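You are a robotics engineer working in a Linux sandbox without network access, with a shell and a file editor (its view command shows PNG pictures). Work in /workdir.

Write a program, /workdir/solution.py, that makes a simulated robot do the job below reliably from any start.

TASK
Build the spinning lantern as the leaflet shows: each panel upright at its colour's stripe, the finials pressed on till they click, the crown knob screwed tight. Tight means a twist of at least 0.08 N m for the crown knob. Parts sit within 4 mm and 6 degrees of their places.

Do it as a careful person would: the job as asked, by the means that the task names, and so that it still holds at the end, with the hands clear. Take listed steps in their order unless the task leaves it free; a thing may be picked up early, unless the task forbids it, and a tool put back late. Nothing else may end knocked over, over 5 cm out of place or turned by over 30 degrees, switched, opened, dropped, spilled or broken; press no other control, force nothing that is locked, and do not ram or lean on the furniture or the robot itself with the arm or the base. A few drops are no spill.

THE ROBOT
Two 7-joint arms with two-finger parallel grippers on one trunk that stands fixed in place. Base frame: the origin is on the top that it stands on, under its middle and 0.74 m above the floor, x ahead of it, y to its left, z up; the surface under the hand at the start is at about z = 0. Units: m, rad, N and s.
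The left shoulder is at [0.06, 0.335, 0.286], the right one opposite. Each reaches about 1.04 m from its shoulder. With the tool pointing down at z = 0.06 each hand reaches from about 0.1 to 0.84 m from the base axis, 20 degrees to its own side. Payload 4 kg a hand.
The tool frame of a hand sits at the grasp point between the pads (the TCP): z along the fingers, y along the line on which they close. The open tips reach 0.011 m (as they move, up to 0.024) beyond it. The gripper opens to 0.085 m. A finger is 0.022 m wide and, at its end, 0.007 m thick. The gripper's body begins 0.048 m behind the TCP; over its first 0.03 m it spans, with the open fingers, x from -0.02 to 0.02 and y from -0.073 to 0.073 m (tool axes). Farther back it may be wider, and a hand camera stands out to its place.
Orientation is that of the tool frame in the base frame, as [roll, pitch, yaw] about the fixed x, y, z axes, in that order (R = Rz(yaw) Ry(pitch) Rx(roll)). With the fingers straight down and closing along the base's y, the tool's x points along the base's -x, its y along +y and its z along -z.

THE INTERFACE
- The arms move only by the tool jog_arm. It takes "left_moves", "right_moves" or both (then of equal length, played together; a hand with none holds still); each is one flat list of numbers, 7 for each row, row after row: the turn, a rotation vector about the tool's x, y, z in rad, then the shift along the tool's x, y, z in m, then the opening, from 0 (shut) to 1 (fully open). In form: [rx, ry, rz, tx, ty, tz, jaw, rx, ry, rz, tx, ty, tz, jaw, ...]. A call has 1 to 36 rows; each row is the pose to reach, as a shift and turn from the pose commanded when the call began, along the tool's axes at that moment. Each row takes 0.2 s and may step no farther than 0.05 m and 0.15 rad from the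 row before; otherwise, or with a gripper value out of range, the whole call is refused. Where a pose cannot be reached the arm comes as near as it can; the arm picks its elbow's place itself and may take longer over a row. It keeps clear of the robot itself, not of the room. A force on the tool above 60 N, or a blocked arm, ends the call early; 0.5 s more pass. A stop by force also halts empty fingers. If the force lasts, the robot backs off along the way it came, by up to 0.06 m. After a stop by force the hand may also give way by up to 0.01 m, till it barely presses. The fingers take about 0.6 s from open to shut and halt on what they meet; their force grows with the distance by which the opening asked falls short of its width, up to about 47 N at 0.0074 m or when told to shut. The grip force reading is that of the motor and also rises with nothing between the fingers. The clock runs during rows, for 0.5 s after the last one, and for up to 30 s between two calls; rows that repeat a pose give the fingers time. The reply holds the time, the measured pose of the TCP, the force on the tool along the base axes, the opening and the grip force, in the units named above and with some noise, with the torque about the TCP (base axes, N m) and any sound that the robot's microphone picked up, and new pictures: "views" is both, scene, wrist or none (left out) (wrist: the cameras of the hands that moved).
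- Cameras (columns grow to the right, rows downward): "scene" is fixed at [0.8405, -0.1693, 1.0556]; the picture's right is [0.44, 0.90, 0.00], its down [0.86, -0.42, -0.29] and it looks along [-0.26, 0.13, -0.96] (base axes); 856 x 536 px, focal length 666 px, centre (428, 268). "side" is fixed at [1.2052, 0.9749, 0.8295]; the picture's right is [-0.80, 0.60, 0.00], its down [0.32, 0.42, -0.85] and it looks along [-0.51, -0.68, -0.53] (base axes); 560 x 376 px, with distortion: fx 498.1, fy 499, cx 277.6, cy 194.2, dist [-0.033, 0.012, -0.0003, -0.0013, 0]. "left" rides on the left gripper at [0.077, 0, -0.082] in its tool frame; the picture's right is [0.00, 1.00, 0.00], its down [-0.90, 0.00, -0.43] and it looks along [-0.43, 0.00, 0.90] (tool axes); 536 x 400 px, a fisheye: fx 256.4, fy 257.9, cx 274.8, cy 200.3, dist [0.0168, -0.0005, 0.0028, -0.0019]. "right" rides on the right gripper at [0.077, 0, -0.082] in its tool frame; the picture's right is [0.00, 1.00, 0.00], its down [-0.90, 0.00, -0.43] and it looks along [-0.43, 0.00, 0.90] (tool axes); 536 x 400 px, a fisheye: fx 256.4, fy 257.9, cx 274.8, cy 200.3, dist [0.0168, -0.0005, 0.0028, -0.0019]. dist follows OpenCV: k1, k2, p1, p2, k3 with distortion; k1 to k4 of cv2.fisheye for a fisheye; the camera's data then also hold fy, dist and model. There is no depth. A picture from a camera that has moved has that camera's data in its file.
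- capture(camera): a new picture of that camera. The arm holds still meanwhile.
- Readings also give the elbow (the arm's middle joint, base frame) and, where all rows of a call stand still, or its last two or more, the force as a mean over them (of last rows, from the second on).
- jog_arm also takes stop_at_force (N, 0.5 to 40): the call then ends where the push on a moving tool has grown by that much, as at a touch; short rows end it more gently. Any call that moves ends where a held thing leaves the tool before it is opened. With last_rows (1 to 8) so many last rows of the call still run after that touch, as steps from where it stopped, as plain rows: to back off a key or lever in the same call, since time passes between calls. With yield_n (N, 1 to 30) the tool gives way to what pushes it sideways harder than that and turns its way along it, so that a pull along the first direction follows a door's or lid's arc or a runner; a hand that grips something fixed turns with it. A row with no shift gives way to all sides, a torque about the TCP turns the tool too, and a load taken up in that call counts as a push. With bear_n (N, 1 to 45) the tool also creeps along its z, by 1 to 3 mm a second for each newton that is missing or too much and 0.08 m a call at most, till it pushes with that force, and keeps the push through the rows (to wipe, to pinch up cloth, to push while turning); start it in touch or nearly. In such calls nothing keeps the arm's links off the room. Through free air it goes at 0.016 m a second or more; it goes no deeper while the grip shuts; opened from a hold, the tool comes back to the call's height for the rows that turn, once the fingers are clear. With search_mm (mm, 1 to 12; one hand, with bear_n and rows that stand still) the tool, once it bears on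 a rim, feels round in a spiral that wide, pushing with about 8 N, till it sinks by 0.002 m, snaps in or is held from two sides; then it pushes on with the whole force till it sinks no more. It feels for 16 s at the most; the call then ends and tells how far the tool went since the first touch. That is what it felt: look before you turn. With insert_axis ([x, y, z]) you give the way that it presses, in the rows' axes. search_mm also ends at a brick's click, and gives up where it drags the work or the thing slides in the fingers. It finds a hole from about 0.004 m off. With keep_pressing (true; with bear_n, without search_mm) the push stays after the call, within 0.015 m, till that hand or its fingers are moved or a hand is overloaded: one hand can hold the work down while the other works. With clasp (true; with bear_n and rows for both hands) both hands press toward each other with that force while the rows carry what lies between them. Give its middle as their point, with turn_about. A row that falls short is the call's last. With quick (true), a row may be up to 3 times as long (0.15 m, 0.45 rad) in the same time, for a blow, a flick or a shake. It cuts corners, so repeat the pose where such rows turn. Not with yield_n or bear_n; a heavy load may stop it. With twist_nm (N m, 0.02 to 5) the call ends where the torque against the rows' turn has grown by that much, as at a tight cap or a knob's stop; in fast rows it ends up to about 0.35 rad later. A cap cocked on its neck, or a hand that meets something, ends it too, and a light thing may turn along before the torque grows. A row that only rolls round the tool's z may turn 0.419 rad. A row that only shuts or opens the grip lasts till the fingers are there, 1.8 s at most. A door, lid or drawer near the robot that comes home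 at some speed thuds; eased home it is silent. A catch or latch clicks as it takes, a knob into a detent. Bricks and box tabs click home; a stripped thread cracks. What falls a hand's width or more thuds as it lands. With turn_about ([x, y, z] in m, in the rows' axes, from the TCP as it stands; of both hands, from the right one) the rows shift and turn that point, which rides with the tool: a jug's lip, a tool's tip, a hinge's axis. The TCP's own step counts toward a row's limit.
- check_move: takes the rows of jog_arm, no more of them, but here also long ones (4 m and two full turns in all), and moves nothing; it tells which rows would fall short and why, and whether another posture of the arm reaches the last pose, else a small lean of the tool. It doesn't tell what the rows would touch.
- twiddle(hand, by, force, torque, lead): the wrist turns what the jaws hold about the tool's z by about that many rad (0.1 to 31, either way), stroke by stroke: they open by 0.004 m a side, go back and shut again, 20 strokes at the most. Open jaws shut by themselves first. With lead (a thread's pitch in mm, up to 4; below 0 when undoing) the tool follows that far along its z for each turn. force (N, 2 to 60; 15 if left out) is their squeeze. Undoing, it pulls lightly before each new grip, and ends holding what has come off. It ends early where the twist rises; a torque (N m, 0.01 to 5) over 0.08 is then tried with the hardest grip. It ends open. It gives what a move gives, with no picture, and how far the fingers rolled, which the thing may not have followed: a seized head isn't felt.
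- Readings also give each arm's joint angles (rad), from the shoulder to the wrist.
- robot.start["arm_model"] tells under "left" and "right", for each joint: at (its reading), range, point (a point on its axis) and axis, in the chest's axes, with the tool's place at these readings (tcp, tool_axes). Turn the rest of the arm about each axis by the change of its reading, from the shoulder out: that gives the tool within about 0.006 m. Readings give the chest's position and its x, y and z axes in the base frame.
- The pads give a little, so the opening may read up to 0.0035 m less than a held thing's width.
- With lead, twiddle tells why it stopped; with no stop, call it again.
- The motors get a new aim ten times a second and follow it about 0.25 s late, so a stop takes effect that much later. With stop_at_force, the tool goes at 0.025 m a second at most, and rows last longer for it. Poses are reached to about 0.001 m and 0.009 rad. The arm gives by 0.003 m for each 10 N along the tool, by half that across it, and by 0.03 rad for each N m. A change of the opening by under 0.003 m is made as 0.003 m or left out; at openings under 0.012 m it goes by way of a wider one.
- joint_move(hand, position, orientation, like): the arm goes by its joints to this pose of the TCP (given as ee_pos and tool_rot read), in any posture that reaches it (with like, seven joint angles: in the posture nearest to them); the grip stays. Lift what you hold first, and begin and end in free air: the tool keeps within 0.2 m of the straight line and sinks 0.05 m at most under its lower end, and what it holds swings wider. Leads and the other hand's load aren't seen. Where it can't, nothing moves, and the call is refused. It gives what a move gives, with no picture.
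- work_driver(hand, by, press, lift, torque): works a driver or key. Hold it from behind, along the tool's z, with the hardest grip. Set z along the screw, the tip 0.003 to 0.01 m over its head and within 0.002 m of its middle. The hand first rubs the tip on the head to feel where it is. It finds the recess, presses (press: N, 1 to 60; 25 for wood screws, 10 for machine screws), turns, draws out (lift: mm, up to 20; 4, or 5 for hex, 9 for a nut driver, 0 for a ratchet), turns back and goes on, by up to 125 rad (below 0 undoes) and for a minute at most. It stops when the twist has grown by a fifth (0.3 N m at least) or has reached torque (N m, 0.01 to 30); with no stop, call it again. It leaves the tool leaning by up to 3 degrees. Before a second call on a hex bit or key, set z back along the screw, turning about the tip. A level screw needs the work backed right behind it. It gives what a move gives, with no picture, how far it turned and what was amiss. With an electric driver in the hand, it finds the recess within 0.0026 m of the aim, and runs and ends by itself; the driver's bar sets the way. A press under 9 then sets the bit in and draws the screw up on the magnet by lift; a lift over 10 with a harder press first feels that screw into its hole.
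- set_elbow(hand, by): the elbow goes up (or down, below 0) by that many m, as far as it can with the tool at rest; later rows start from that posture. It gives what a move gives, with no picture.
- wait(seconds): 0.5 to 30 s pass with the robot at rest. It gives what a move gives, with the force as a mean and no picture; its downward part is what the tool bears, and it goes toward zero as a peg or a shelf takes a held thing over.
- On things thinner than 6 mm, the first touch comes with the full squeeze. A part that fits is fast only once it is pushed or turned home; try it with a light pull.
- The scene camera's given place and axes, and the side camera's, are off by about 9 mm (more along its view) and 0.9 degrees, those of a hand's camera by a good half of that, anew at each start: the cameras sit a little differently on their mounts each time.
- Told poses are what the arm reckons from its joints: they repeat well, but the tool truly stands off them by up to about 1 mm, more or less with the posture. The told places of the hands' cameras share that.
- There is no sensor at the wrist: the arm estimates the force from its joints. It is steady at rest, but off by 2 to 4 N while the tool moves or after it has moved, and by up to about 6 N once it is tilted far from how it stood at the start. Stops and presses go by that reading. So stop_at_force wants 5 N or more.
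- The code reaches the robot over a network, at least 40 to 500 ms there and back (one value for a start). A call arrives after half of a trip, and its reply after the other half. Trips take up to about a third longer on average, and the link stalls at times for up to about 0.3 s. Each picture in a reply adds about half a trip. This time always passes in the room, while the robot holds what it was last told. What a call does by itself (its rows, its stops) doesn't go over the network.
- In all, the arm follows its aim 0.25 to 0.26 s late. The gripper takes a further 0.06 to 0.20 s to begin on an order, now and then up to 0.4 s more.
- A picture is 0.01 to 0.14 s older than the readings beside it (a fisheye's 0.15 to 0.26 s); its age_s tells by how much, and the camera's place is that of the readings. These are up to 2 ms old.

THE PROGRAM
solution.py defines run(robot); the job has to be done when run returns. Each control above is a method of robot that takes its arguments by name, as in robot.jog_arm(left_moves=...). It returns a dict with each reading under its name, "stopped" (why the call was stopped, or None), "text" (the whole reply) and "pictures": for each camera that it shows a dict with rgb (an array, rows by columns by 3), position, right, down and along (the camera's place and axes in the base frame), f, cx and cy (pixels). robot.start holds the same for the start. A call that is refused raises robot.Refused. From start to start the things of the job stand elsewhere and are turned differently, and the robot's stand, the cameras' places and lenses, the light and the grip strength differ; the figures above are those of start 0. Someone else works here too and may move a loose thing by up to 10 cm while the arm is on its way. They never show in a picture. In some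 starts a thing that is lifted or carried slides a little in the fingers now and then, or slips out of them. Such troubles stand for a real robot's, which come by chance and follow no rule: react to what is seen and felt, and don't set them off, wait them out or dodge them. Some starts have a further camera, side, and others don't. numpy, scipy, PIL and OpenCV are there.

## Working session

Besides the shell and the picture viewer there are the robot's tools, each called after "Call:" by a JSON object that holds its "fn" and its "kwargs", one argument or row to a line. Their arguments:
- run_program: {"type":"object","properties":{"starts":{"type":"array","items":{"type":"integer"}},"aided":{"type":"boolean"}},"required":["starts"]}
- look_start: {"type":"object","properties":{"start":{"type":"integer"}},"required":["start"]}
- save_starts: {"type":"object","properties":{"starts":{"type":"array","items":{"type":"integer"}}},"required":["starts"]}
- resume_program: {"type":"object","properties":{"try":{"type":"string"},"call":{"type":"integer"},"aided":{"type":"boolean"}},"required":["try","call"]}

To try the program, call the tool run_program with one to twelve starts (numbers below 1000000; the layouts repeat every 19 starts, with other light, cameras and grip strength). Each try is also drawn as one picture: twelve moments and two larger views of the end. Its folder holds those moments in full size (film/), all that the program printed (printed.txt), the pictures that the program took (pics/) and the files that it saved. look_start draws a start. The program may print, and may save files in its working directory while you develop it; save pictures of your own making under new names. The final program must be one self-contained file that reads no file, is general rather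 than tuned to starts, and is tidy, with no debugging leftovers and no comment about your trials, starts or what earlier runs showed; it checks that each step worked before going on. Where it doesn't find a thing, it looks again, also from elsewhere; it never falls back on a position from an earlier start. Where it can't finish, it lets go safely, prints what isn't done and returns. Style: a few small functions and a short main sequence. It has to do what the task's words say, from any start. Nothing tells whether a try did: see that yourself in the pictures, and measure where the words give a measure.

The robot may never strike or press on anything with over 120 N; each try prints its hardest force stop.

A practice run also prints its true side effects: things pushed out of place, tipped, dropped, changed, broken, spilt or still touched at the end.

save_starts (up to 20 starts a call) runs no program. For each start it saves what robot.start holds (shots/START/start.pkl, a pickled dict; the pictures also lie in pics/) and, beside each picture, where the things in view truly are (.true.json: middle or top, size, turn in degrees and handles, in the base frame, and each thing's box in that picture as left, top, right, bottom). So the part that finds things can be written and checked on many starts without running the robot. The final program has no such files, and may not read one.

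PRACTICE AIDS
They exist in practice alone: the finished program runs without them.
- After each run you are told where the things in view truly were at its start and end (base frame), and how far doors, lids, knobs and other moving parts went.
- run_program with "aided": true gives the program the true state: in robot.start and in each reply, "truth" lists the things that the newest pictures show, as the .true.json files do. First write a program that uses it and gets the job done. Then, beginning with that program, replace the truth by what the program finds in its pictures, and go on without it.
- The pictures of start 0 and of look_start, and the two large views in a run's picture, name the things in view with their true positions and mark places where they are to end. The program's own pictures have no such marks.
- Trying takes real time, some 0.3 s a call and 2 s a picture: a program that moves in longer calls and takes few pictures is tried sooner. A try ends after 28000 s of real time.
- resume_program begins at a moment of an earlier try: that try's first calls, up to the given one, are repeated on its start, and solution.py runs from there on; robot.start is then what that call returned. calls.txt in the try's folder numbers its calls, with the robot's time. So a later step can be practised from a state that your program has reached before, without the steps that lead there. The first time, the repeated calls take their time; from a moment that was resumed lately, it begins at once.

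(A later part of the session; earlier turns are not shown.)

```bash
cd /workdir; cat src/f_plan.py src/g_job.py
```

```text
# ---------------------------------------------------------------- planning a grip

PAD = 11 * MM  # half a finger's width
PINCH = 8 * MM  # from the finger tips to the middle of the grip
PLAY = 16 * MM  # by which the fingers open wider than a part
CROWDING = {2 * MM: 8, 4 * MM: 1.5, 8 * MM: 0.5, 14 * MM: 0.15}  # the cost of coming so near to another thing
CARRY = 0.17  # the height at which a part passes over all others
ROCK = 18 * DEG  # from this tilt a finial or the knob rocks onto its foot by itself


class Plan:
    """Which arm takes a thing, its hand's pose in the thing's frame, and the thing's pose at the goal."""

    def __init__(self, cost, arm, thing, grip, goal):
        self.cost, self.arm, self.thing, self.grip, self.goal = cost, arm, thing, grip, goal


class Rating:
    """Rates a hand's pose by the strain on the arm and by how near the open hand comes to other things."""

    def __init__(self, bench, thing, carry):
        self.reliefs, self.carry = [(bench.relief(margin, thing), cost) for margin, cost in CROWDING.items()], carry
        self.body = np.vstack([HAND_SKIN, skin(fingers(thing.part.width + PLAY), 4 * MM)])
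        self.headroom = np.where(np.arange(len(self.body)) < len(HAND_SKIN), 20 * MM, -0.5 * MM)

    def __call__(self, arm, pose, grip):
        hand = pose @ grip
        strain = max(arm.strain(hand), arm.strain(raised(hand, max(0, self.carry - pose[2, 3]))))
        if strain > 20:
            return strain + 10
        points = apply(hand, self.body)
        spots, heights = cells(points), points[:, 2] - self.headroom
        return strain + 3 * abs(hand[2, 1]) + sum(cost for relief, cost in self.reliefs if np.any(relief[spots] > heights))


def crossing(arm, thing):
    """The cost of reaching over to the other arm's side."""
    return np.interp(thing.pose[1, 3] * arm.side, (-0.45, -0.3, 0, 0.1), (10, 2, 0.2, 0))


def grip_pose(part, yaw, lean, aside):
    """The hand's pose in the part's frame, leaning about the line on which the fingers close."""
    tips = shift(aside, 0, part.tips + PAD * abs(np.sin(lean))) @ shift(x=-PINCH * np.sin(lean))
    return turn(z=yaw) @ tips @ turn(y=lean) @ DOWN @ shift(z=-finger_reach(part.width))


def grip_sets(part):
    """Lists of grips that differ in their yaw alone, each with its cost and those yaws."""
    flat = part in PANELS.values()
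    yaws = np.array([90, 270] if flat else range(0, 360, 90 if part is POST else 15)) * DEG
    for lean in (0,) if part is KNOB else (0, 10, -10, 20, -20, 30, -30, 40, -40):
        for aside in (0, 20 * MM, -20 * MM) if flat else (0,):
            yield (lean / 30) ** 2 * (1.3 if lean > 0 else 1) + 15 * abs(aside), yaws, [grip_pose(part, yaw, lean * DEG, aside) for yaw in yaws]


def plan_carry(bench, thing, goal):
    """The easiest way to bring a standing thing to the goal, or to a pose that looks the same."""
    rate, period, plans = Rating(bench, thing, CARRY), thing.part.period, []
    for arm in bench.arms:
        for cost, yaws, grips in grip_sets(thing.part):
            cost += crossing(arm, thing)
            if not plans or cost < min(plan.cost for plan in plans):
                take, put = (np.array([rate(arm, pose, grip) for grip in grips]) for pose in (thing.pose, goal))
                turns = yaws - yaws[:, None]
                costs = take[:, None] + put + (1000 * np.abs(wrap(turns, period)) if period else 0)
                first, last = np.unravel_index(costs.argmin(), costs.shape)
                plans.append(Plan(cost + costs.min(), arm, thing, grips[first], goal @ turn(z=turns[first, last])))
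    return min(plans, key=lambda plan: plan.cost)


def belly_down(pose):
    """A round part's pose, turned about its axis so that its x points up."""
    return pose @ turn(z=np.arctan2(pose[2, 1], pose[2, 0]))


def lying_grips(part, tilts):
    """Grips on a lying part, in its belly-down frame, with the wrist tilted toward its tip and the fingers clear of its foot."""
    for tilt in np.array(tilts) * DEG:
        up = PAD * abs(np.sin(tilt)) - 7 * MM
        corner = (2 * MM - (part.width / 2 + up + PAD * np.sin(tilt)) * np.sin(ROCK)) / np.cos(ROCK) if tilt > 0 else -3 * MM
        for flip in (0, np.pi):
            yield shift(up, 0, corner + PAD * np.cos(tilt)) @ turn(y=np.pi / 2 - tilt) @ DOWN @ turn(z=flip) @ shift(z=-finger_reach(part.width))


def free_spots(bench, thing):
    """Level places for a small part: on the tray, else where it lies."""
    spots = [] if bench.tray is None else apply(bench.tray, [(x, y, BOARD) for x in (-0.07, -0.03, 0.01, 0.05) for y in (0.09, 0.14, 0.19)])
    relief = bench.relief(36 * MM, thing)
    return [shift(*spot) for spot in spots if relief[cells(spot[None])] < BOARD + MM] or [shift(*thing.middle[:2], thing.skin[:, 2].min())]


def plan_stand(bench, thing):
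    """The easiest way to set a lying finial or knob on its foot, or else to lay it down where that can be done."""
    part, rate, plans = thing.part, Rating(bench, thing, 0.05), []
    thing.pose, spots = belly_down(thing.pose), free_spots(bench, thing)
    tipped = shift(x=-part.width / 2) @ turn(y=-ROCK) @ shift(x=part.width / 2)
    standing = [spot @ turn(z=yaw * DEG) @ tipped for spot in spots for yaw in range(0, 360, 30)]
    lying = [spot @ shift(z=part.width / 2) @ turn(z=-np.pi / 2) @ turn(y=-np.pi / 2) for spot in spots]
    for cost, tilts, goals in ((0, (22, 30, 38, 46), standing), (2.5, (0, -15, -30), lying)):
        takes = [(cost + crossing(arm, thing) + rate(arm, thing.pose, grip), arm, grip) for arm in bench.arms for grip in lying_grips(part, tilts)]
        for take, arm, grip in sorted(takes, key=lambda take: take[0])[:4]:
            plans += [Plan(take + rate(arm, goal, grip), arm, thing, grip, goal) for goal in goals]
    return min(plans, key=lambda plan: plan.cost)


# ---------------------------------------------------------------- picking

class Slip(Exception):
    """A part has left the fingers."""


def screened(bench, arm, view, thing):
    """The view, with all that may hide the thing marked as such."""
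    others = [other for other in bench.built + bench.loose if other is not thing and np.linalg.norm(other.middle - thing.middle) < 0.17]
    view.blockers = [(fingers(arm.gap), view.tool)] + [(other.part.solids, other.pose) for other in others if other.part is not PLINTH]
    if arm.load:
        view.blockers.append((arm.load.part.solids, view.tool @ arm.load.pose))
    return view


def is_lying(thing):
    return tilt_of(thing.pose) > 1


def sight(bench, arm, thing):
    """Looks whether a loose thing is still there, and refines its pose."""
    part, view = thing.part, screened(bench, arm, arm.snap(), thing)
    found = refit([view], part, thing.pose, rise=0.5)
    note_fit('sight', view, part, thing.pose, found)  #DBG
    if found.support < 0.5 or found.count < 20:
        return False
    both = refit([view] + thing.views, part, found.pose, (3, 2, 2), rise=0.5)
    note_fit('both', view, part, thing.pose, both)  #DBG
    still = np.linalg.norm(Thing(part, both.pose).middle - Thing(part, found.pose).middle) < 4 * MM and both.support > 0.5
    pose, thing.views = (both.pose, thing.views + [view]) if still else (found.pose, [view])
    if not part.period:
        pose = belly_down(pose) if is_lying(thing) else pose @ turn(z=yaw_of(inv(pose) @ thing.pose))
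    thing.pose = rested(part, pose)
    return True


def grab(bench, plan):
    """Grips the thing as planned and lifts it a little; tells whether the hand has it."""
    arm, thing, part = plan.arm, plan.thing, plan.thing.part
    hand = thing.pose @ plan.grip
    back = unit(UP - hand[2, 1] * hand[:3, 1])
    clear = shift(*back * (thing.skin[:, 2].max() - apply(hand, skin(fingers(part.width)))[:, 2].min() + 14 * MM)) @ hand
    arm.move(clear)
    arm.feel((hand, 5 * MM))
    if arm.pose[2, 3] - hand[2, 3] < 2.5 * MM:
        arm.grip(part.width - 4 * MM if part is DRUM else 0)
        if arm.holds(part):
            # The fingers centre and square the part, but only across the line on which they close.
            error = to_six(inv(arm.pose) @ hand) * (1, 0, 1, 0, 1, 0)
            arm.move(shift(*back * 0.03) @ hand, step=0.012)
            if arm.holds(part):
                arm.load = Thing(part, from_six(error) @ inv(plan.grip))
                bench.loose.remove(thing)
                return True
    arm.grip(part.width + PLAY)
    arm.move(clear, step=0.02)
    return False


def let_go(arm):
    """Opens the fingers and draws them up off the part."""
    part = arm.load.part
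    rise = apply(arm.pose, arm.load.skin)[:, 2].max() - apply(arm.pose, skin(fingers(part.width)))[:, 2].min() + 25 * MM
    arm.load = None
    arm.grip(max(part.width + 11 * MM, 14 * MM))
    arm.move(raised(arm.aim, rise), step=0.02)


def set_down(bench, plan):
    """Sets the held finial or knob down at the plan's goal."""
    arm, part = plan.arm, plan.thing.part
    hand = plan.goal @ inv(arm.load.pose)
    bench.travel(arm, raised(hand, 0.02))
    if not arm.holds(part):
        raise Slip
    arm.move(raised(hand, 8 * MM))
    arm.feel((raised(hand, -4 * MM), 1.5 * MM), force=6)
    log('   stood at %.1f' % ((arm.pose - hand)[2, 3] * 1e3))  #DBG
    let_go(arm)
    foot = apply(plan.goal, (-part.width / 2, 0, 0)) + unit(plan.goal[:3, 0] * (1, 1, 0)) * part.width / 2
    bench.loose.append(Thing(part, plan.goal if tilt_of(plan.goal) > 1 else shift(*foot)))


def pick(bench, part, goal):
    """Takes a part of the kind in the way that suits the goal, standing it up first if it lies; gives the plan."""
    for _ in range(10):
        if not any(thing.part is part for thing in bench.loose):
            bench.look_for(part)
        things = [thing for thing in bench.loose if thing.part is part]
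        plans = [plan_carry(bench, thing, goal) for thing in things if not is_lying(thing)] or [plan_stand(bench, thing) for thing in things]
        if not plans:
            raise Trouble(f"no {part.name} was found")
        plan = min(plans, key=lambda plan: plan.cost)
        arm, thing = plan.arm, plan.thing
        log('PICK', part.name, arm.name, 'cost %.2f' % plan.cost, 'grip', s6(plan.grip), 'at', s6(thing.pose), 'goal', s6(plan.goal))  #DBG
        arm.opening = min(part.width + PLAY, WIDEST)
        bench.travel(arm, raised(thing.pose @ plan.grip, 0.045 if is_lying(thing) else part.size[2] - part.tips + 0.03))
        if not sight(bench, arm, thing):
            bench.loose.remove(thing)
            bench.look_for(part, thing.middle)
        elif grab(bench, plan):
            if not is_lying(thing):
                return plan
            set_down(bench, plan)
    raise Trouble(f"the {part.name} could not be picked up")


# ---------------------------------------------------------------- placing

class Seat:
    """A part's place on the plinth. entry is how far above it the part meets what guides it: the hosts, or else the plinth."""

    def __init__(self, part, pose, entry, hosts=()):
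        self.part, self.pose, self.entry, self.hosts, self.thing = part, pose, entry * MM, hosts, None


def check_load(arm, view):
    """Refines the pose of the part in the fingers."""
    load = arm.load
    view.blockers = [(fingers(arm.gap), view.tool)]
    pads = view.tool @ shift(z=finger_reach(arm.gap) - PINCH)
    found = fit([view], load.part.solids, view.tool @ load.pose, (1.5, 0.4, 1.5, 0.4, 2, 0.4), frame=pads)
    note_fit('load', view, load.part, view.tool @ load.pose, found)  #DBG
    log('   in hand change', s6(inv(pads) @ found.pose @ inv(view.tool @ load.pose) @ pads))  #DBG
    if found.support > 0.35:
        load.pose = inv(view.tool) @ found.pose


def check_plinth(bench, arm, view):
    """Refines the plinth's pose, and with it that of all that is built on it."""
    plinth = bench.plinth
    level = shift(*plinth.pose[:2, 3]) @ turn(z=yaw_of(plinth.pose))
    found = fit([screened(bench, arm, view, plinth)], PLINTH.solids, level, (2, 2, 0.2, 0.03, 0.03, 1.5))
    note_fit('plinth', view, PLINTH, plinth.pose, found)  #DBG
    if found.support > 0.45 and found.count > 60:
        change = found.pose @ inv(plinth.pose)
        for thing in bench.built:
            thing.pose = change @ thing.pose


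def host_offset(bench, arm, view, seat):
    """How far the tops of the seat's hosts stand off their places."""
    offsets = []
    for host in seat.hosts:
        thing, top = host.thing, (0, 0, host.part.size[2])
        found = fit([screened(bench, arm, view, thing)], thing.part.solids, thing.pose, (0.8, 0.8, 0.3, 0.7, 0.7, 2), (6, 4, 3, 2, 2))
        note_fit('host', view, thing.part, thing.pose, found)  #DBG
        if found.support > 0.4 and found.count > 15:
            thing.pose = found.pose
        offsets.append(apply(thing.pose, top) - apply(bench.plinth.pose @ host.pose, top))
    log('   offsets', (np.array(offsets) * 1e3).round(1).tolist())  #DBG
    return np.mean(offsets, axis=0) * (1, 1, 0) if offsets else np.zeros(3)


def lower(arm, seat, home, offset):
    """Lowers the part into its seat, feeling round for the way in if need be; gives how high it then stands over the seat."""
    mouth = shift(*offset) @ raised(home, seat.entry)
    arm.move(shift(*offset) @ raised(home, arm.aim[2, 3] - home[2, 3]), raised(mouth, 14 * MM), raised(mouth, 6 * MM), step=0.03)
    for attempt in range(3):
        arm.feel((raised(mouth, -6 * MM), 2 * MM), (raised(home, 5 * MM), 5 * MM), (raised(home, -7 * MM), 2 * MM))
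        height = arm.pose[2, 3] - home[2, 3]
        log('   height %.1f' % (height * 1e3), 'lateral', (arm.pose - home)[:2, 3] * 1e3)  #DBG
        if height < (seat.entry + 2 * MM if seat.part is KNOB else 3 * MM) or attempt == 2 or not arm.holds(seat.part):
            return height
        arm.play([arm.aim] * 3, bear_n=10, search_mm=3, insert_axis=(-UP @ arm.aim[:3, :3]).tolist())
        mouth, home = (shift(*(arm.pose - pose)[:2, 3]) @ pose for pose in (mouth, home))


def press(arm, forces):
    """Presses down, harder each time, till it clicks; tells whether it did."""
    inward = unit((arm.shoulder - arm.aim[:3, 3]) * (1, 1, 0))
    for force in forces:
        arm.feel((shift(*(0.15 * inward - UP) * 0.04) @ arm.aim, 2.5 * MM), force=force)
        if "snap" in arm.heard:
            return True
    return False


def click_finial(bench, arm, seat):
    arm.heard = ""
    arm.grip(0)
    tip = apply(seat.thing.pose, (0, 0, FINIAL.size[2]))
    hand = shift(*(tip - apply(arm.aim, (0, 0, finger_reach(0))))) @ arm.aim
    arm.move(raised(hand, 8 * MM))
    arm.feel((raised(hand, -6 * MM), 2 * MM))
    log('   tip at %.1f' % ((arm.pose - hand)[2, 3] * 1e3))  #DBG
    press(arm, (16, 24, 32, 40))
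    arm.move(raised(hand, 4 * MM))
    arm.feel((raised(hand, -6 * MM), 2 * MM))
    log('   tip now at %.1f' % ((arm.pose - hand)[2, 3] * 1e3))  #DBG
    arm.opening = 0.03
    arm.move(raised(hand, 25 * MM))


def screw_knob(bench, arm):
    for _ in range(4):
        arm.read(bench.robot.twiddle(hand=arm.name, by=31, force=30, torque=0.13, lead=1))
        arm.aim, arm.opening = arm.pose, arm.gap
        st(arm, 'twiddle', True)  #DBG
        if arm.reply["stopped"]:
            break


def place(bench, plan, seat):
    """Sets the held part into its seat and lets go."""
    arm, part = plan.arm, seat.part
    spot = inv(bench.plinth.pose) @ plan.goal
    hand = plan.goal @ plan.grip
    bench.travel(arm, shift(*unit(hand[:3, 0] * (1, 1, 0)) * -0.035) @ raised(hand, seat.entry + 0.02))
    if not arm.holds(part):
        raise Slip
    view = arm.snap()
    check_load(arm, view)
    check_plinth(bench, arm, view)
    offset = host_offset(bench, arm, view, seat)
    goal = bench.plinth.pose @ spot
    arm.heard = ""
    lower(arm, seat, goal @ inv(arm.load.pose), offset)
    if not arm.holds(part):
        raise Slip
    if part is KNOB:
        screw_knob(bench, arm)
    seat.thing = Thing(part, shift(*offset * (part in (FINIAL, KNOB))) @ goal)
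    bench.built.append(seat.thing)
    let_go(arm)
    if part is FINIAL:
        click_finial(bench, arm, seat)
    view = screened(bench, arm, arm.snap(), seat.thing)
    found = fit([view], part.solids, seat.thing.pose, (1.5, 1.5, 1.5, 1.5, 1.5, 2))
    note_fit('placed', view, part, seat.thing.pose, found)  #DBG


def mount(bench, seat):
    """Fetches a part for the seat and fits it, taking it up again if it slips out on the way."""
    save_state(bench, seat)  #DBG
    for _ in range(4):
        try:
            return place(bench, pick(bench, seat.part, bench.plinth.pose @ seat.pose), seat)
        except Slip:
            arm = next(arm for arm in bench.arms if arm.load)
            log('SLIP', seat.part.name, s6(arm.pose))  #DBG
            arm.load, arm.opening = None, WIDEST
            bench.look_for(seat.part, arm.pose[:3, 3])
    raise Trouble(f"the {seat.part.name} keeps slipping out of the fingers")


# ---------------------------------------------------------------- the leaflet

def leaflet(bench):
    """The seats in the leaflet's order; of like parts, the one farthest from the left shoulder comes first."""
    corners = sorted(CORNERS, key=lambda corner: -np.linalg.norm(apply(bench.plinth.pose, np.r_[corner, 0] * MM) - bench.arms[1].shoulder))
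    lights = [Seat(LIGHT, shift(x * MM, 0, 18 * MM), 8) for x in (28, -28)]
    spindle = Seat(SPINDLE, shift(z=8.5 * MM), 17.5)
    drum = Seat(DRUM, shift(z=71 * MM), 56.5, [spindle])
    vane = Seat(VANE, shift(z=111 * MM), 16.5, [drum])
    posts = [Seat(POST, shift(x * MM, y * MM, 10 * MM), 16) for x, y in corners]
    panels = [Seat(part, STRIPES[tint] @ shift(55 * MM, 0, 26 * MM), 110.5, [post for post in posts if post.pose[:3, 3] @ STRIPES[tint][:3, 0] > 0])
              for tint, part in PANELS.items()]
    roof = Seat(ROOF, shift(z=136.3 * MM), 16, posts)
    finials = [Seat(FINIAL, raised(post.pose, 132.5 * MM), 10, [post]) for post in posts]
    return [*lights, spindle, drum, vane, *posts, *panels, roof, *finials, Seat(KNOB, shift(z=156.3 * MM), 10, [roof])]


def build(bench):
    try:
        if bench.plinth is None:
            bench.survey()
            bench.seats = leaflet(bench)
        for seat in bench.seats:
            if seat.thing is None:
                mount(bench, seat)
    except Trouble as trouble:
        print("Not done:", trouble)
    for arm in bench.arms:
        bench.travel(arm, arm.rest)


def run(robot):
    build(Bench(robot))
```

```bash
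cd /workdir; cat dev/dbg.py dev/build.sh dev/resume.sh dev/sum.sh dev/seg.sh dev/show.py dev/ld.py dev/dv.py
```

```text
import pickle
def A(*a): return np.array(a,float)
def s6(p): 
    s=to_six(p); return '[%.1f %.1f %.1f | %.1f %.1f %.1f]'%(*(s[:3]*1e3),*(s[3:]/DEG))
np.set_printoptions(precision=4,suppress=True,linewidth=200)
NV=[0]
def keep(H,view):
    NV[0]+=1; view.n=NV[0]
    log('  view',NV[0],H.name)
    with open('views.pkl','ab') as f:
        pickle.dump(dict(n=NV[0],rgb=view.rgb.astype(np.uint8),focal=view.focal,centre=view.centre,fisheye=view.fisheye,tool=view.tool,camera=H.camera,gap=H.gap,hand=H.name),f)
def note_fit(label,view,part,pose,found,blockers=None):
    log('  fit',label,part.name,'v%d'%view.n,'sup %.2f/%d'%(found.support,found.count),'d',s6(inv(pose)@found.pose),'at',s6(found.pose))
    with open('fits.pkl','ab') as f:
        pickle.dump(dict(label=label,n=view.n,part=part.name,start=pose,pose=found.pose,support=found.support,blockers=[([(s.points,s.tint) for s in b],w) for b,w in view.blockers]),f)
def log(*a):
    with open('log.txt','a') as f: print(*a,file=f)
def st(H,label='',full=False):
    new={k:v for k,v in H.reply.items() if not k.startswith(('left','right','chest')) and k not in('stopped','text','time','pictures','truth') and v}
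    q=H.reply[H.name+'_joint angles']; why=H.reply['stopped'] or ''
    if 'as much as was asked' in why: why='TOUCH '+why[11:17]
    log('   ',H.name[0],'#%d'%CALLS[0],label,'t',H.reply['time'],'p',H.pose[:3,3],'err',s6(inv(H.aim)@H.pose),'gap',H.gap,H.reply[H.name+'_gripper_force'],'F',np.array(H.reply[H.name+'_ft_force']),'q6 %.1f q7 %.1f ey %.2f'%(q[5],q[6],H.reply[H.name+'_elbow'][1]),why[:200],new or '')
    if full: log('      TEXT',' | '.join(l for l in H.reply['text'].split('\n') if not l.startswith(('left_','right_','chest','time')))[:700], H.reply[H.name+'_moment'])
CALLS=[0]
class Counted:
    def __init__(s,r): s.r=r; s.start=r.start; s.Refused=r.Refused
    def __getattr__(s,n):
        f=getattr(s.r,n)
        def g(**k):
            CALLS[0]+=1; return f(**k)
        return g
import io,base64,zlib,traceback,time
ALLP={p.name:p for p in [PLINTH,*KIT]}
def flat(bench):
    T={id(t):i for i,t in enumerate(bench.loose+bench.built)}
    return dict(calls=CALLS[0],nv=NV[0],things=[(t.part.name,t.pose) for t in bench.loose+bench.built],nloose=len(bench.loose),ground=bench.ground.astype(np.float16),tray=bench.tray,
        arms=[dict(camera=a.camera,aim=a.aim,opening=a.opening,bound=a.bound) for a in bench.arms],seats=[(s.pose,T.get(id(s.thing))) for s in bench.seats])
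def save_state(bench,seat):
    i=bench.seats.index(seat); log('STEP',i,seat.part.name,'call',CALLS[0],'cpu %.0f'%time.process_time(),'wall %.0f'%(time.time()-T0))
    open('state%02d.pkz'%i,'wb').write(zlib.compress(pickle.dumps(flat(bench))))
def restore(bench,d):
    CALLS[0]=d['calls']; NV[0]=d['nv']; T=[Thing(ALLP[n],p) for n,p in d['things']]
    bench.loose,bench.built=T[:d['nloose']],T[d['nloose']:]; bench.plinth=bench.built[0]; bench.ground=d['ground'].astype(np.float32); bench.tray=d['tray']
    for a,e in zip(bench.arms,d['arms']): a.__dict__.update(e)
    bench.seats=leaflet(bench)
    for s in bench.seats:
        for p,i in d['seats']:
            if i is not None and T[i].part is s.part and np.linalg.norm((p-s.pose)[:3,3])<.005: s.thing=T[i]
RESUME=None
T0=time.time()
def run(robot):
    bench=Bench(Counted(robot))
    if RESUME: restore(bench,pickle.loads(zlib.decompress(base64.b64decode(RESUME))))
    try: build(bench)
    except Exception:
        log(traceback.format_exc()); print(traceback.format_exc()[-400:])
    log('END wall %.0f'%(time.time()-T0))
#!/bin/bash
# usage: build.sh [extra files appended]
cd /workdir && cat src/*.py "$@" > solution.py && python3 -m py_compile solution.py && wc -l solution.py
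#!/bin/bash
# usage: resume.sh run_dir step [extra]  -> builds solution.py that resumes there, prints the call number
cd /workdir; f=$(printf "%s/state%02d.pkz" $1 $2); echo "RESUME='$(base64 -w0 $f)'" > /tmp/res.py; dev/build.sh dev/dbg.py /tmp/res.py $3; grep "^STEP $2 " $1/log.txt
#!/bin/bash
# usage: sum.sh rundir  -> short digest of a log
grep -E '^(STEP|SLIP|END|Trace|.*Error|.*Trouble|  !)|height|tip |heard|blocked|force on the tool (rose|was)|over 60|left the|TEXT' $1/log.txt | sed -e 's/q6.*ey [-0-9.]*//' -e "s/'stopped in row.*//" -e 's/lateral.*//' -e 's/ call \([0-9]*\) cpu.*/ #\1/' -e "s/{'stop_at_force': \([0-9]*\)}/s\1/" | grep -v "'heard': 'snap'" | cut -c1-${2:-230} | awk '/^STEP/{printf "\n%s",$0;next} /^   (height|tip)/{printf " |%s",$0;next} {printf "\n   %s",$0}'; echo
#!/bin/bash
# usage: seg.sh rundir from to [width]
awk "/$2/,/$3/" $1/log.txt | grep -v '^  view' | sed -e 's/q6 \(.*\) q7 \(.*\) ey [-0-9.]*/q \1 \2/' -e "s/'stopped in row.*//" -e "s/{'stop_at_force': \([0-9]*\)}/s\1/" -e 's/; the commanded pose.*measured one//' -e 's/^ *//' | cut -c1-${4:-220}
# usage: show.py size cols run:start:view[:label] ...   (label 'raw' = whole picture)
exec(open('/workdir/dev/ld.py').read())
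size,cols=int(sys.argv[1]),int(sys.argv[2]); ims=[]; C={}
for a in sys.argv[3:]:
    r,k,n,*lab=a.split(':'); d=rundir(r+':'+k)
    if d not in C: C[d]=runviews(d),(stream(d+'/fits.pkl') if os.path.exists(d+'/fits.pkl') else [])
    V,F=C[d]; v=V[int(n)]
    if lab==['raw']:
        im=cv2.resize(v.rgb.astype(np.uint8)[:,:,::-1],(size,size*400//536),interpolation=cv2.INTER_AREA); cv2.putText(im,a,(3,14),0,.45,(255,0,255),1); ims.append(im); continue
    for f in F:
        if f['n']==int(n) and (not lab or f['label']==lab[0]):
            v.blockers=blk(f); ims.append(overlay(v,[(PARTS[f['part']].solids,f['pose'])],size=size,pad=25,label=f"{k}:{n} {f['label']} {f['part']} {f['support']:.2f}"))
grid(ims,cols)
import os,glob as _g
for f in sorted(_g.glob('/workdir/src/*.py'))+['/workdir/dev/dv.py']:
    exec(compile(open(f).read(),f,'exec'))
# offline helpers; exec'd after the src parts
import json,glob,pickle,sys
def load(f):
    d=json.load(open(f[:-4]+'.json')); d={k:(np.array(v) if isinstance(v,list) else v) for k,v in d.items()}
    d['rgb']=cv2.imread(f)[:,:,::-1].copy(); return d
def overlay(view,items,size=420,pad=12,label='',box=None,edges=False):
    outs=[outline(view,s,p) for s,p in items]
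    allp=np.vstack([o[2] for o in outs]+([view.project(p[:3,3])[None] for s,p in items] if not sum(len(o[2]) for o in outs) else []))
    lo,hi=(allp.min(0)-pad,allp.max(0)+pad) if box is None else (np.array(box[:2]),np.array(box[2:]))
    c=(lo+hi)/2; sc=size/max(hi-lo)
    M=np.array([[sc,0,size/2-sc*c[0]],[0,sc,size/2-sc*c[1]]])
    im=cv2.warpAffine(view.rgb.astype(np.uint8)[:,:,::-1],M,(size,size),flags=cv2.INTER_CUBIC)
    for o in outs:
        if not len(o[2]): continue
        off,w=find_edges(view,o[1],o[2],o[3],2)
        for p,e,ww in zip(o[2],off,w):
            q=(p*sc+M[:,2]); cv2.circle(im,(int(q[0]*16),int(q[1]*16)),16,(255,255,0) if ww>.4 and abs(e)<1 else (255,0,255),-1,cv2.LINE_AA,4)
    cv2.putText(im,label,(3,14),0,0.45,(0,0,0),3);cv2.putText(im,label,(3,14),0,0.45,(255,255,255),1)
    return im
def grid(ims,cols,f='/tmp/a.png'):
    h=max(i.shape[0] for i in ims);w=max(i.shape[1] for i in ims);rows=(len(ims)+cols-1)//cols
    G=np.zeros((rows*h,cols*w,3),np.uint8)
    for k,i in enumerate(ims): G[k//cols*h:k//cols*h+i.shape[0],k%cols*w:k%cols*w+i.shape[1]]=i
    cv2.imwrite(f,G)
def plane(view,o,ex,ey,w,h,res,g=0.005):
    u=np.arange(-w,w,res); v=np.arange(h,-h,-res)
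    P=o+u[None,:,None]*ex+v[:,None,None]*ey
    im=view.colours(view.project(P)).astype(np.uint8)[:,:,::-1].copy()
    for k in range(-int(w/g),int(w/g)+1):
        for j in range(-int(h/g),int(h/g)+1):
            x,y=int(round((k*g+w)/res)),int(round((h-j*g)/res))
            cv2.circle(im,(x,y),1 if (k%2 or j%2) else 2,(255,255,0) if k and j else (255,0,255),-1)
    return im
def s6(p): 
    s=to_six(p); return '[%.1f %.1f %.1f | %.2f %.2f %.2f]'%(*(s[:3]*1e3),*(s[3:]/DEG))
def A(*a): return np.array(a,float)
np.set_printoptions(precision=3,suppress=True,linewidth=200)
def told(p):
    return shift(*p['position'])@turn(*Rotation.from_matrix(np.array([p['right'],p['down'],p['along']]).T).as_rotvec())
CORR0={'left':from_six(np.r_[A(.243,-.7,1.26)*1e-3,A(.397,.127,.043)*DEG]),'right':from_six(np.r_[A(-1.543,5.927,11.44)*1e-3,A(-.36,-.318,.443)*DEG])}
def V0(f):
    p=load('/workdir/runs/'+f+'.png'); return View(p,told(p)@CORR0[f.split('_')[-1]])
def VS(s): return View(s['pic'],s['pose']@MOUNT@CORR0[s['hand']])
def tune(fn,par,groups,free=None,its=(4,3,2,2),prior=1.5):
    """groups: [views,pose,slack]"""
    from scipy.spatial import cKDTree
    names=free or list(par); p0=np.array([par[k] for k in names],float); p=p0.copy()
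    mk=lambda p: fn(**{**par,**dict(zip(names,p))})
    xs=[np.zeros(6) for g in groups]
    for g in groups:
        g[0]=[v for v in g[0] if len(outline(v,mk(p),g[1])[0])>30]
        g.append(fit(g[0],mk(p),g[1],g[2]).pose); g[2]=np.asarray(g[2])*np.repeat([MM,DEG],3)
    for g,x in zip(groups,xs): x[:]=to_six(inv(g[1])@g[3])/g[2]
    for reach in its:
        M=mk(p);E=[]
        for gi,g in enumerate(groups):
            for v in g[0]:
                pts,ti,px,n=outline(v,M,g[1]@from_six(xs[gi]*g[2])); off,w=find_edges(v,ti,px,n,reach); E.append((gi,v,px+off[:,None]*n,w,px,n))
        def res(z):
            M=mk(z[:len(p)]);o=[]
            for gi,v,goal,w,px0,n0 in E:
                g=groups[gi]; pts,ti,px,n=outline(v,M,g[1]@from_six(z[len(p)+6*gi:len(p)+6*gi+6]*g[2]))
                d,j=cKDTree(np.c_[px,n*3]).query(np.c_[px0,n0*3]); o.append(np.sum((px[j]-goal)*n[j],1)*(d<2.5))
            return np.concatenate(o)
        z=np.r_[p,np.concatenate(xs)]; w=np.concatenate([e[3] for e in E]); r=res(z)
        hs=np.r_[np.full(len(p),.15),np.concatenate([np.minimum(1,np.array([2e-4]*3+[3e-3]*3)/g[2]) for g in groups])]
        J=np.array([(res(z+h*a)-res(z-h*a))/2/h for h,a in zip(hs,np.eye(len(z)))]).T
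        W=np.r_[np.full(len(p),1/prior**2),np.ones(6*len(groups))]; z0=np.r_[p0,np.zeros(6*len(groups))];st=np.zeros(len(z))
        for sc in(reach,1.5,1,.7,.7):
            t=w/(1+((r+J@st)/sc)**2)**2
            st=-np.linalg.solve(J.T*t@J+np.diag(W),J.T@(t*r)+W*(z-z0))
        z+=st;p=z[:len(p)];xs=list(z[len(p):].reshape(-1,6))
    print(fn.__name__,{k:round(float(v),2) for k,v in zip(names,p)})
    ims=[]
    for g,x in zip(groups,xs):
        g[3]=g[1]@from_six(x*g[2]); print('   ',s6(g[3]),round(fit(g[0],mk(p),g[3],g[2]/np.repeat([MM,DEG],3),reaches=(2,)).support,2))
        ims+=[overlay(v,[(mk(p),g[3])],size=290) for v in g[0]]
    return ims
def dataset(k):
    d=glob.glob(f'/workdir/runs/00[56]_start{k}')[0]
    S=pickle.load(open(d+'/shots.pkl','rb'))
    for s in S:
        v=View(s['pic'],s['pose']@MOUNT); v.tool=s['pose']; v.blockers=[(fingers(s['gap']),s['pose'])]; s['view']=v
    tr=json.load(open(f'/workdir/shots/{k}/pics/000_scene.true.json'))['things']
    return S,tr
def stream(f):
    out=[]
    with open(f,'rb') as h:
        while True:
            try: out.append(pickle.load(h))
            except EOFError: return out
PARTS={p.name:p for p in [PLINTH,*KIT]}
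def runviews(d):
    V={}
    for s in stream(d+'/views.pkl'):
        v=View(dict(rgb=s['rgb'],f=s['focal'][0],fy=s['focal'][1],cx=s['centre'][0],cy=s['centre'][1],dist=s['fisheye'],model='fisheye'),s['tool']@s['camera'])
        v.tool=s['tool'];v.gap=s['gap'];v.hand=s['hand'];v.n=s['n'];v.hands=v.blockers=[(fingers(s['gap']),s['tool'])];V[s['n']]=v
    return V
def blk(f): return [([Solid(p,t) for p,t in b],w) for b,w in f['blockers']]
def rundir(a):
    r,k=a.split(':'); return glob.glob(f'/workdir/runs/{int(r):03d}_*start{k}')[0]
```

View /workdir/start0/pics/000_scene.png

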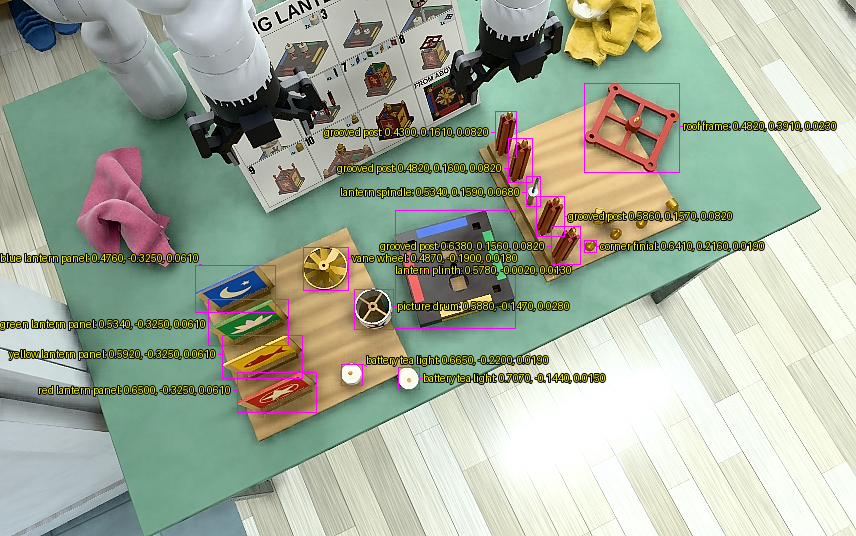

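```bash
cd /workdir; ls runs | tr '\n' ' '; ls runs/008_*start23 runs/008_*start23/film | head -60; dev/sum.sh runs/008_start23
```

```text
002_start0 003_start0 004_start0 005_start1 005_start2 005_start3 006_start10 006_start11 006_start12 006_start13 006_start14 006_start15 006_start4 006_start5 006_start6 006_start7 006_start8 006_start9 007_start0 007_start14 007_start7 008_start20 008_start21 008_start22 008_start23 008_start24 008_start25 008_start27 008_start28 008_start29 008_start30 008_start31 008_start32 009_start21 009_start22 009_start23 009_start24 009_start25 009_start30 009_start40 009_start41 009_start42 009_start43 009_start44 009_start45 runs/008_start23:
calls.txt
film
film.png
fits.pkl
log.txt
pics
printed.txt
solution.py
state00.pkz
state01.pkz
state02.pkz
state03.pkz
state04.pkz
state05.pkz
state06.pkz
state07.pkz
state08.pkz
state09.pkz
state10.pkz
state11.pkz
state12.pkz
state13.pkz
state14.pkz
state15.pkz
state16.pkz
state17.pkz
state18.pkz
views.pkl

runs/008_start23/film:
00_0s.png
01_37s.png
02_65s.png
03_117s.png
04_165s.png
05_211s.png
06_293s.png
07_371s.png
08_528s.png
09_727s.png
10_845s.png
11_970s.png

STEP 0 tea light #41 |   height -1.4 
STEP 1 tea light #55 |   height -0.8 
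STEP 2 spindle #69 |   height -0.4 
STEP 3 drum #83 |   height -4.2 
STEP 4 vane wheel #97 |   height 0.4 
STEP 5 post #110 |   height -0.4 
STEP 6 post #124 |   height -0.1 
STEP 7 post #137 |   height -0.3 
STEP 8 post #150 |   height -0.2 
STEP 9 blue panel #163 |   height 0.2 
STEP 10 green panel #177 |   height 0.5 
STEP 11 yellow panel #190 |   height 0.1 
STEP 12 red panel #203 |   height 0.1 
STEP 13 roof frame #216 |   height 4.8  |   height 4.7  |   height 3.8 
STEP 14 finial #234 |   height 0.1  |   tip at 0.5 |   tip now at -0.9
STEP 15 finial #254 |   height 0.8  |   tip at 0.5 |   tip now at -0.8
STEP 16 finial #285 |   height 1.4  |   tip at 0.5 |   tip now at -0.7
STEP 17 finial #317 |   height 1.2  |   tip at 0.8 |   tip now at -0.6
STEP 18 crown knob #349 |   height 5.6 
         TEXT fingers rolled: 16.057 | strokes: 6 [0.44, -0.36, -0.1]
         TEXT fingers rolled: 12.566 | strokes: 5 [0.24, -0.42, -0.05]
         TEXT fingers rolled: 8.762 | strokes: 5 | stopped: the twist at the wrist rose to the torque asked for [0.26, -0.32, 0.02]
   END wall 3293
```

View /workdir/start0/pics/000_side.png

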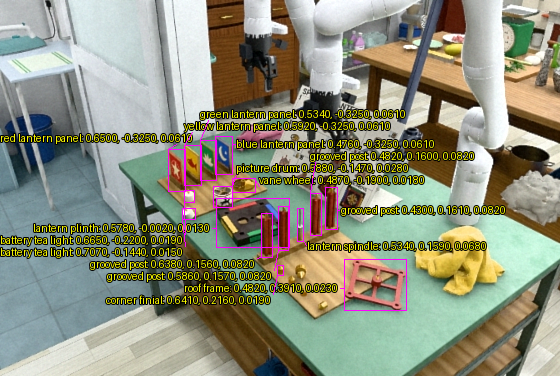

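View /workdir/runs/008_start23/film.png

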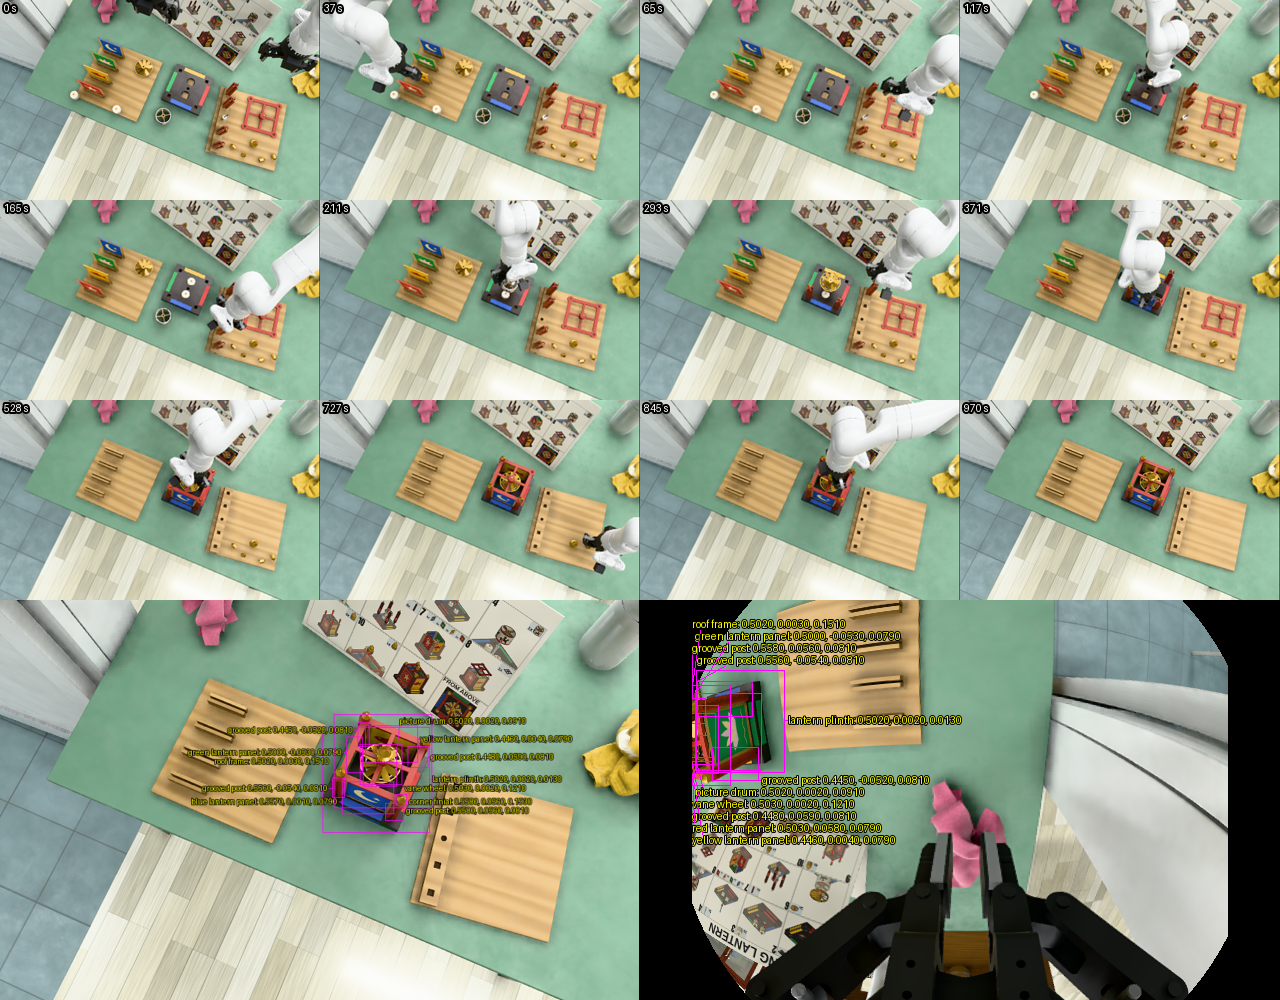

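```bash
cd /workdir; dev/seg.sh runs/008_start23 '^STEP 9 ' '^STEP 10 ' 250; dev/seg.sh runs/008_start23 '^STEP 5 ' '^STEP 6 ' 250
```

```text
STEP 9 blue panel call 163 cpu 28 wall 1002
PICK blue panel right cost 0.86 grip [-0.0 -17.1 111.0 | 122.0 122.0 -10.7] at [477.5 -324.7 8.0 | 0.1 -1.1 -0.0] goal [557.0 0.7 26.0 | 0.0 0.0 178.4]
l #164 play11  t 342.2 p [0.4494 0.4602 0.3201] err [-0.6 -0.2 -0.1 | 0.1 0.1 -0.0] gap 0.0288 0.0 F [-1.1 -0.3  1.6] q 1.4 0.3  
r #165 play13  t 346.5 p [ 0.4751 -0.3436  0.1691] err [-1.6 -0.2 0.1 | 0.0 -0.0 -0.0] gap 0.0189 0.0 F [-0.4 -1.9  0.4] q 0.9 1.3  
fit sight blue panel v46 sup 0.93/151 d [0.2 0.0 0.0 | -0.1 -0.3 -0.1] at [477.8 -324.7 8.0 | -0.0 -1.5 -0.1]
fit both blue panel v46 sup 0.91/536 d [0.1 0.0 -0.0 | 0.0 -0.2 -0.1] at [477.7 -324.6 8.0 | 0.1 -1.4 -0.1]
r #167 play2  t 348.4 p [ 0.4737 -0.3411  0.1536] err [0.8 -0.4 -0.6 | -0.1 0.1 0.0] gap 0.0189 0.0 F [-0.2 -1.   0.1] q 0.9 1.3  
r #168 play7 s8 t 350.7 p [ 0.4747 -0.3417  0.1184] err [0.4 -0.3 0.4 | -0.1 0.1 0.0] gap 0.0189 0.1 F [-0.6 -2.1  0.2] q 0.8 1.2  
r #169 play1  t 351.9 p [ 0.4751 -0.3416  0.1189] err [0.4 0.1 -0.1 | -0.2 0.1 -0.1] gap 0.0028 41.3 F [ 0.1 -2.3  0.7] q 0.8 1.2  
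r #170 play4  t 353.6 p [ 0.4741 -0.3423  0.149 ] err [-0.3 -0.1 -0.1 | -0.1 0.1 -0.1] gap 0.0028 41.7 F [-0.9 -0.2 -0.1] q 0.8 1.3  
r #171 play30  t 360.5 p [0.5586 0.0528 0.2775] err [0.0 -0.2 0.0 | -0.0 -0.1 -0.0] gap 0.0028 41.2 F [-1.5 -0.2  0.1] q 1.5 -2.0  
fit load blue panel v47 sup 0.94/86 d [-0.1 -0.2 0.0 | -0.3 -0.0 0.0] at [558.2 36.5 166.5 | 0.1 -0.8 178.4]
in hand change [0.4 -0.1 -0.2 | -0.0 -0.3 -0.0]
fit plinth plinth v47 sup 0.97/181 d [-0.4 -0.4 -0.0 | -0.0 -0.0 0.3] at [502.4 2.6 -0.0 | 0.0 -0.0 178.7]
fit host post v47 sup 0.90/48 d [-0.1 -0.2 -0.0 | 0.2 -0.1 -0.2] at [556.0 -53.8 10.0 | 0.2 -0.1 -1.6]
fit host post v47 sup 0.93/46 d [-0.0 -0.2 -0.0 | 0.2 0.0 -0.4] at [558.6 56.2 10.0 | 0.2 0.0 -1.7]
offsets [[-0.4, -0.7, -0.0], [-0.0, -0.6, -0.0]]
r #173 play7  t 363.4 p [0.5583 0.0178 0.253 ] err [0.1 -0.9 0.3 | 0.2 -0.0 0.1] gap 0.0028 40.9 F [-1.3 -0.5  1.1] q 1.4 -1.9  
r #174 play33 s8 t 371.1 p [0.5584 0.0187 0.137 ] err [-0.1 -0.8 -0.0 | 0.2 -0.2 0.0] gap 0.0028 42.0 F [-0.8 -1.1  0.3] q 1.1 -1.8 TOUCH row 33 {
height 0.2 lateral [0.785  0.1198]
r #175 play1  t 372.4 p [0.5585 0.0187 0.1369] err [-0.1 -0.9 0.1 | -0.2 -0.0 -0.0] gap 0.0139 0.0 F [-1.1 -1.3  0.7] q 1.1 -1.9  
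r #176 play4  t 374.2 p [0.558  0.0184 0.1825] err [0.1 -0.4 -0.3 | -0.2 -0.0 0.1] gap 0.0139 0.1 F [-1.4  0.5 -0.5] q 1.2 -1.9  
fit placed blue panel v48 sup 0.82/158 d [0.6 -0.0 -0.4 | 0.1 0.1 -0.2] at [556.7 1.4 25.6 | -0.1 0.1 178.4]
STEP 10 green panel call 177 cpu 28 wall 1133
STEP 5 post call 110 cpu 26 wall 665
PICK post left cost 0.24 grip [-2.8 0.0 127.9 | 179.3 -0.0 15.7] at [614.5 168.1 10.0 | 0.1 0.2 6.7] goal [556.1 -54.2 10.0 | 0.0 0.0 -1.3]
r #111 play12  t 242.2 p [ 0.45   -0.4585  0.32  ] err [0.0 -1.5 0.0 | -0.1 -0.1 -0.1] gap 0.0267 0.1 F [ 0.2 -1.7  0.1] q 1.4 0.4  
l #112 play9  t 245.1 p [0.6122 0.1671 0.208 ] err [-0.0 0.5 0.5 | 0.1 -0.2 -0.1] gap 0.0341 0.1 F [-1.1  0.6  1.1] q 1.0 -0.6  
fit sight post v34 sup 0.77/78 d [0.7 0.5 0.0 | 0.1 -0.3 -0.3] at [615.1 168.6 10.0 | 0.2 -0.1 6.5]
fit both post v34 sup 0.81/271 d [0.4 0.0 0.0 | -0.0 -0.2 0.2] at [615.0 168.1 10.0 | 0.1 -0.0 7.0]
l #114 play2  t 247.0 p [0.6122 0.1674 0.1926] err [0.1 0.2 -0.1 | 0.2 0.2 0.1] gap 0.0341 0.0 F [-1.1  0.6  1.4] q 1.0 -0.6  
l #115 play11 s8 t 250.1 p [0.6122 0.1675 0.1375] err [-0.0 0.1 0.5 | 0.2 0.1 0.1] gap 0.0341 0.1 F [-1.   0.5  3. ] q 0.8 -0.6  
l #116 play1  t 251.6 p [0.6121 0.1675 0.1381] err [-0.0 0.1 -0.2 | 0.2 0.2 0.1] gap 0.018 46.6 F [-1.   0.2  3.4] q 0.8 -0.6  
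l #117 play4  t 253.3 p [0.6115 0.1675 0.1682] err [-0.6 0.0 -0.4 | 0.2 0.2 0.1] gap 0.018 46.1 F [-0.9  0.8  0.7] q 0.9 -0.6  
l #118 play13  t 256.8 p [ 0.519  -0.0534  0.2439] err [0.7 0.1 -0.0 | -0.2 -0.0 -0.4] gap 0.018 46.5 F [-0.2 -0.3  1.7] q 1.2 -0.9  
fit load post v35 sup 0.86/89 d [0.4 -0.0 0.7 | -0.0 -0.1 -0.0] at [521.8 -54.1 116.5 | -0.3 0.1 -1.0]
in hand change [0.3 -0.0 -0.7 | -0.0 0.1 0.0]
fit plinth plinth v35 sup 0.97/129 d [-0.2 -0.4 0.0 | 0.0 0.0 -0.2] at [502.7 2.5 0.0 | -0.0 0.0 178.4]
offsets []
l #120 play9  t 260.0 p [ 0.5531 -0.0539  0.1593] err [-0.0 -0.1 0.1 | -0.2 -0.1 -0.1] gap 0.018 46.9 F [-0.9  0.5  2.5] q 1.0 -0.8  
l #121 play15 s8 t 264.0 p [ 0.5533 -0.0541  0.137 ] err [0.2 0.1 -0.0 | 0.0 -0.2 -0.1] gap 0.018 47.3 F [-0.7  1.3  3.6] q 1.0 -0.8 TOUCH row 15 {
height -0.4 lateral [ 0.191  -0.1387]
l #122 play1  t 265.3 p [ 0.5533 -0.0541  0.1369] err [0.2 0.1 0.1 | 0.0 -0.2 -0.1] gap 0.0288 0.1 F [-0.5  1.   3.2] q 1.0 -0.8  
l #123 play5  t 267.1 p [ 0.5526 -0.0543  0.2033] err [-0.4 0.4 -0.4 | 0.0 -0.2 -0.1] gap 0.0288 0.0 F [-0.7  1.   1.3] q 1.2 -0.8  
fit placed post v36 sup 0.83/80 d [-0.5 0.0 -0.0 | 0.1 0.1 -0.6] at [555.7 -54.0 10.0 | 0.1 0.1 -2.2]
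STEP 6 post call 124 cpu 26 wall 758
```

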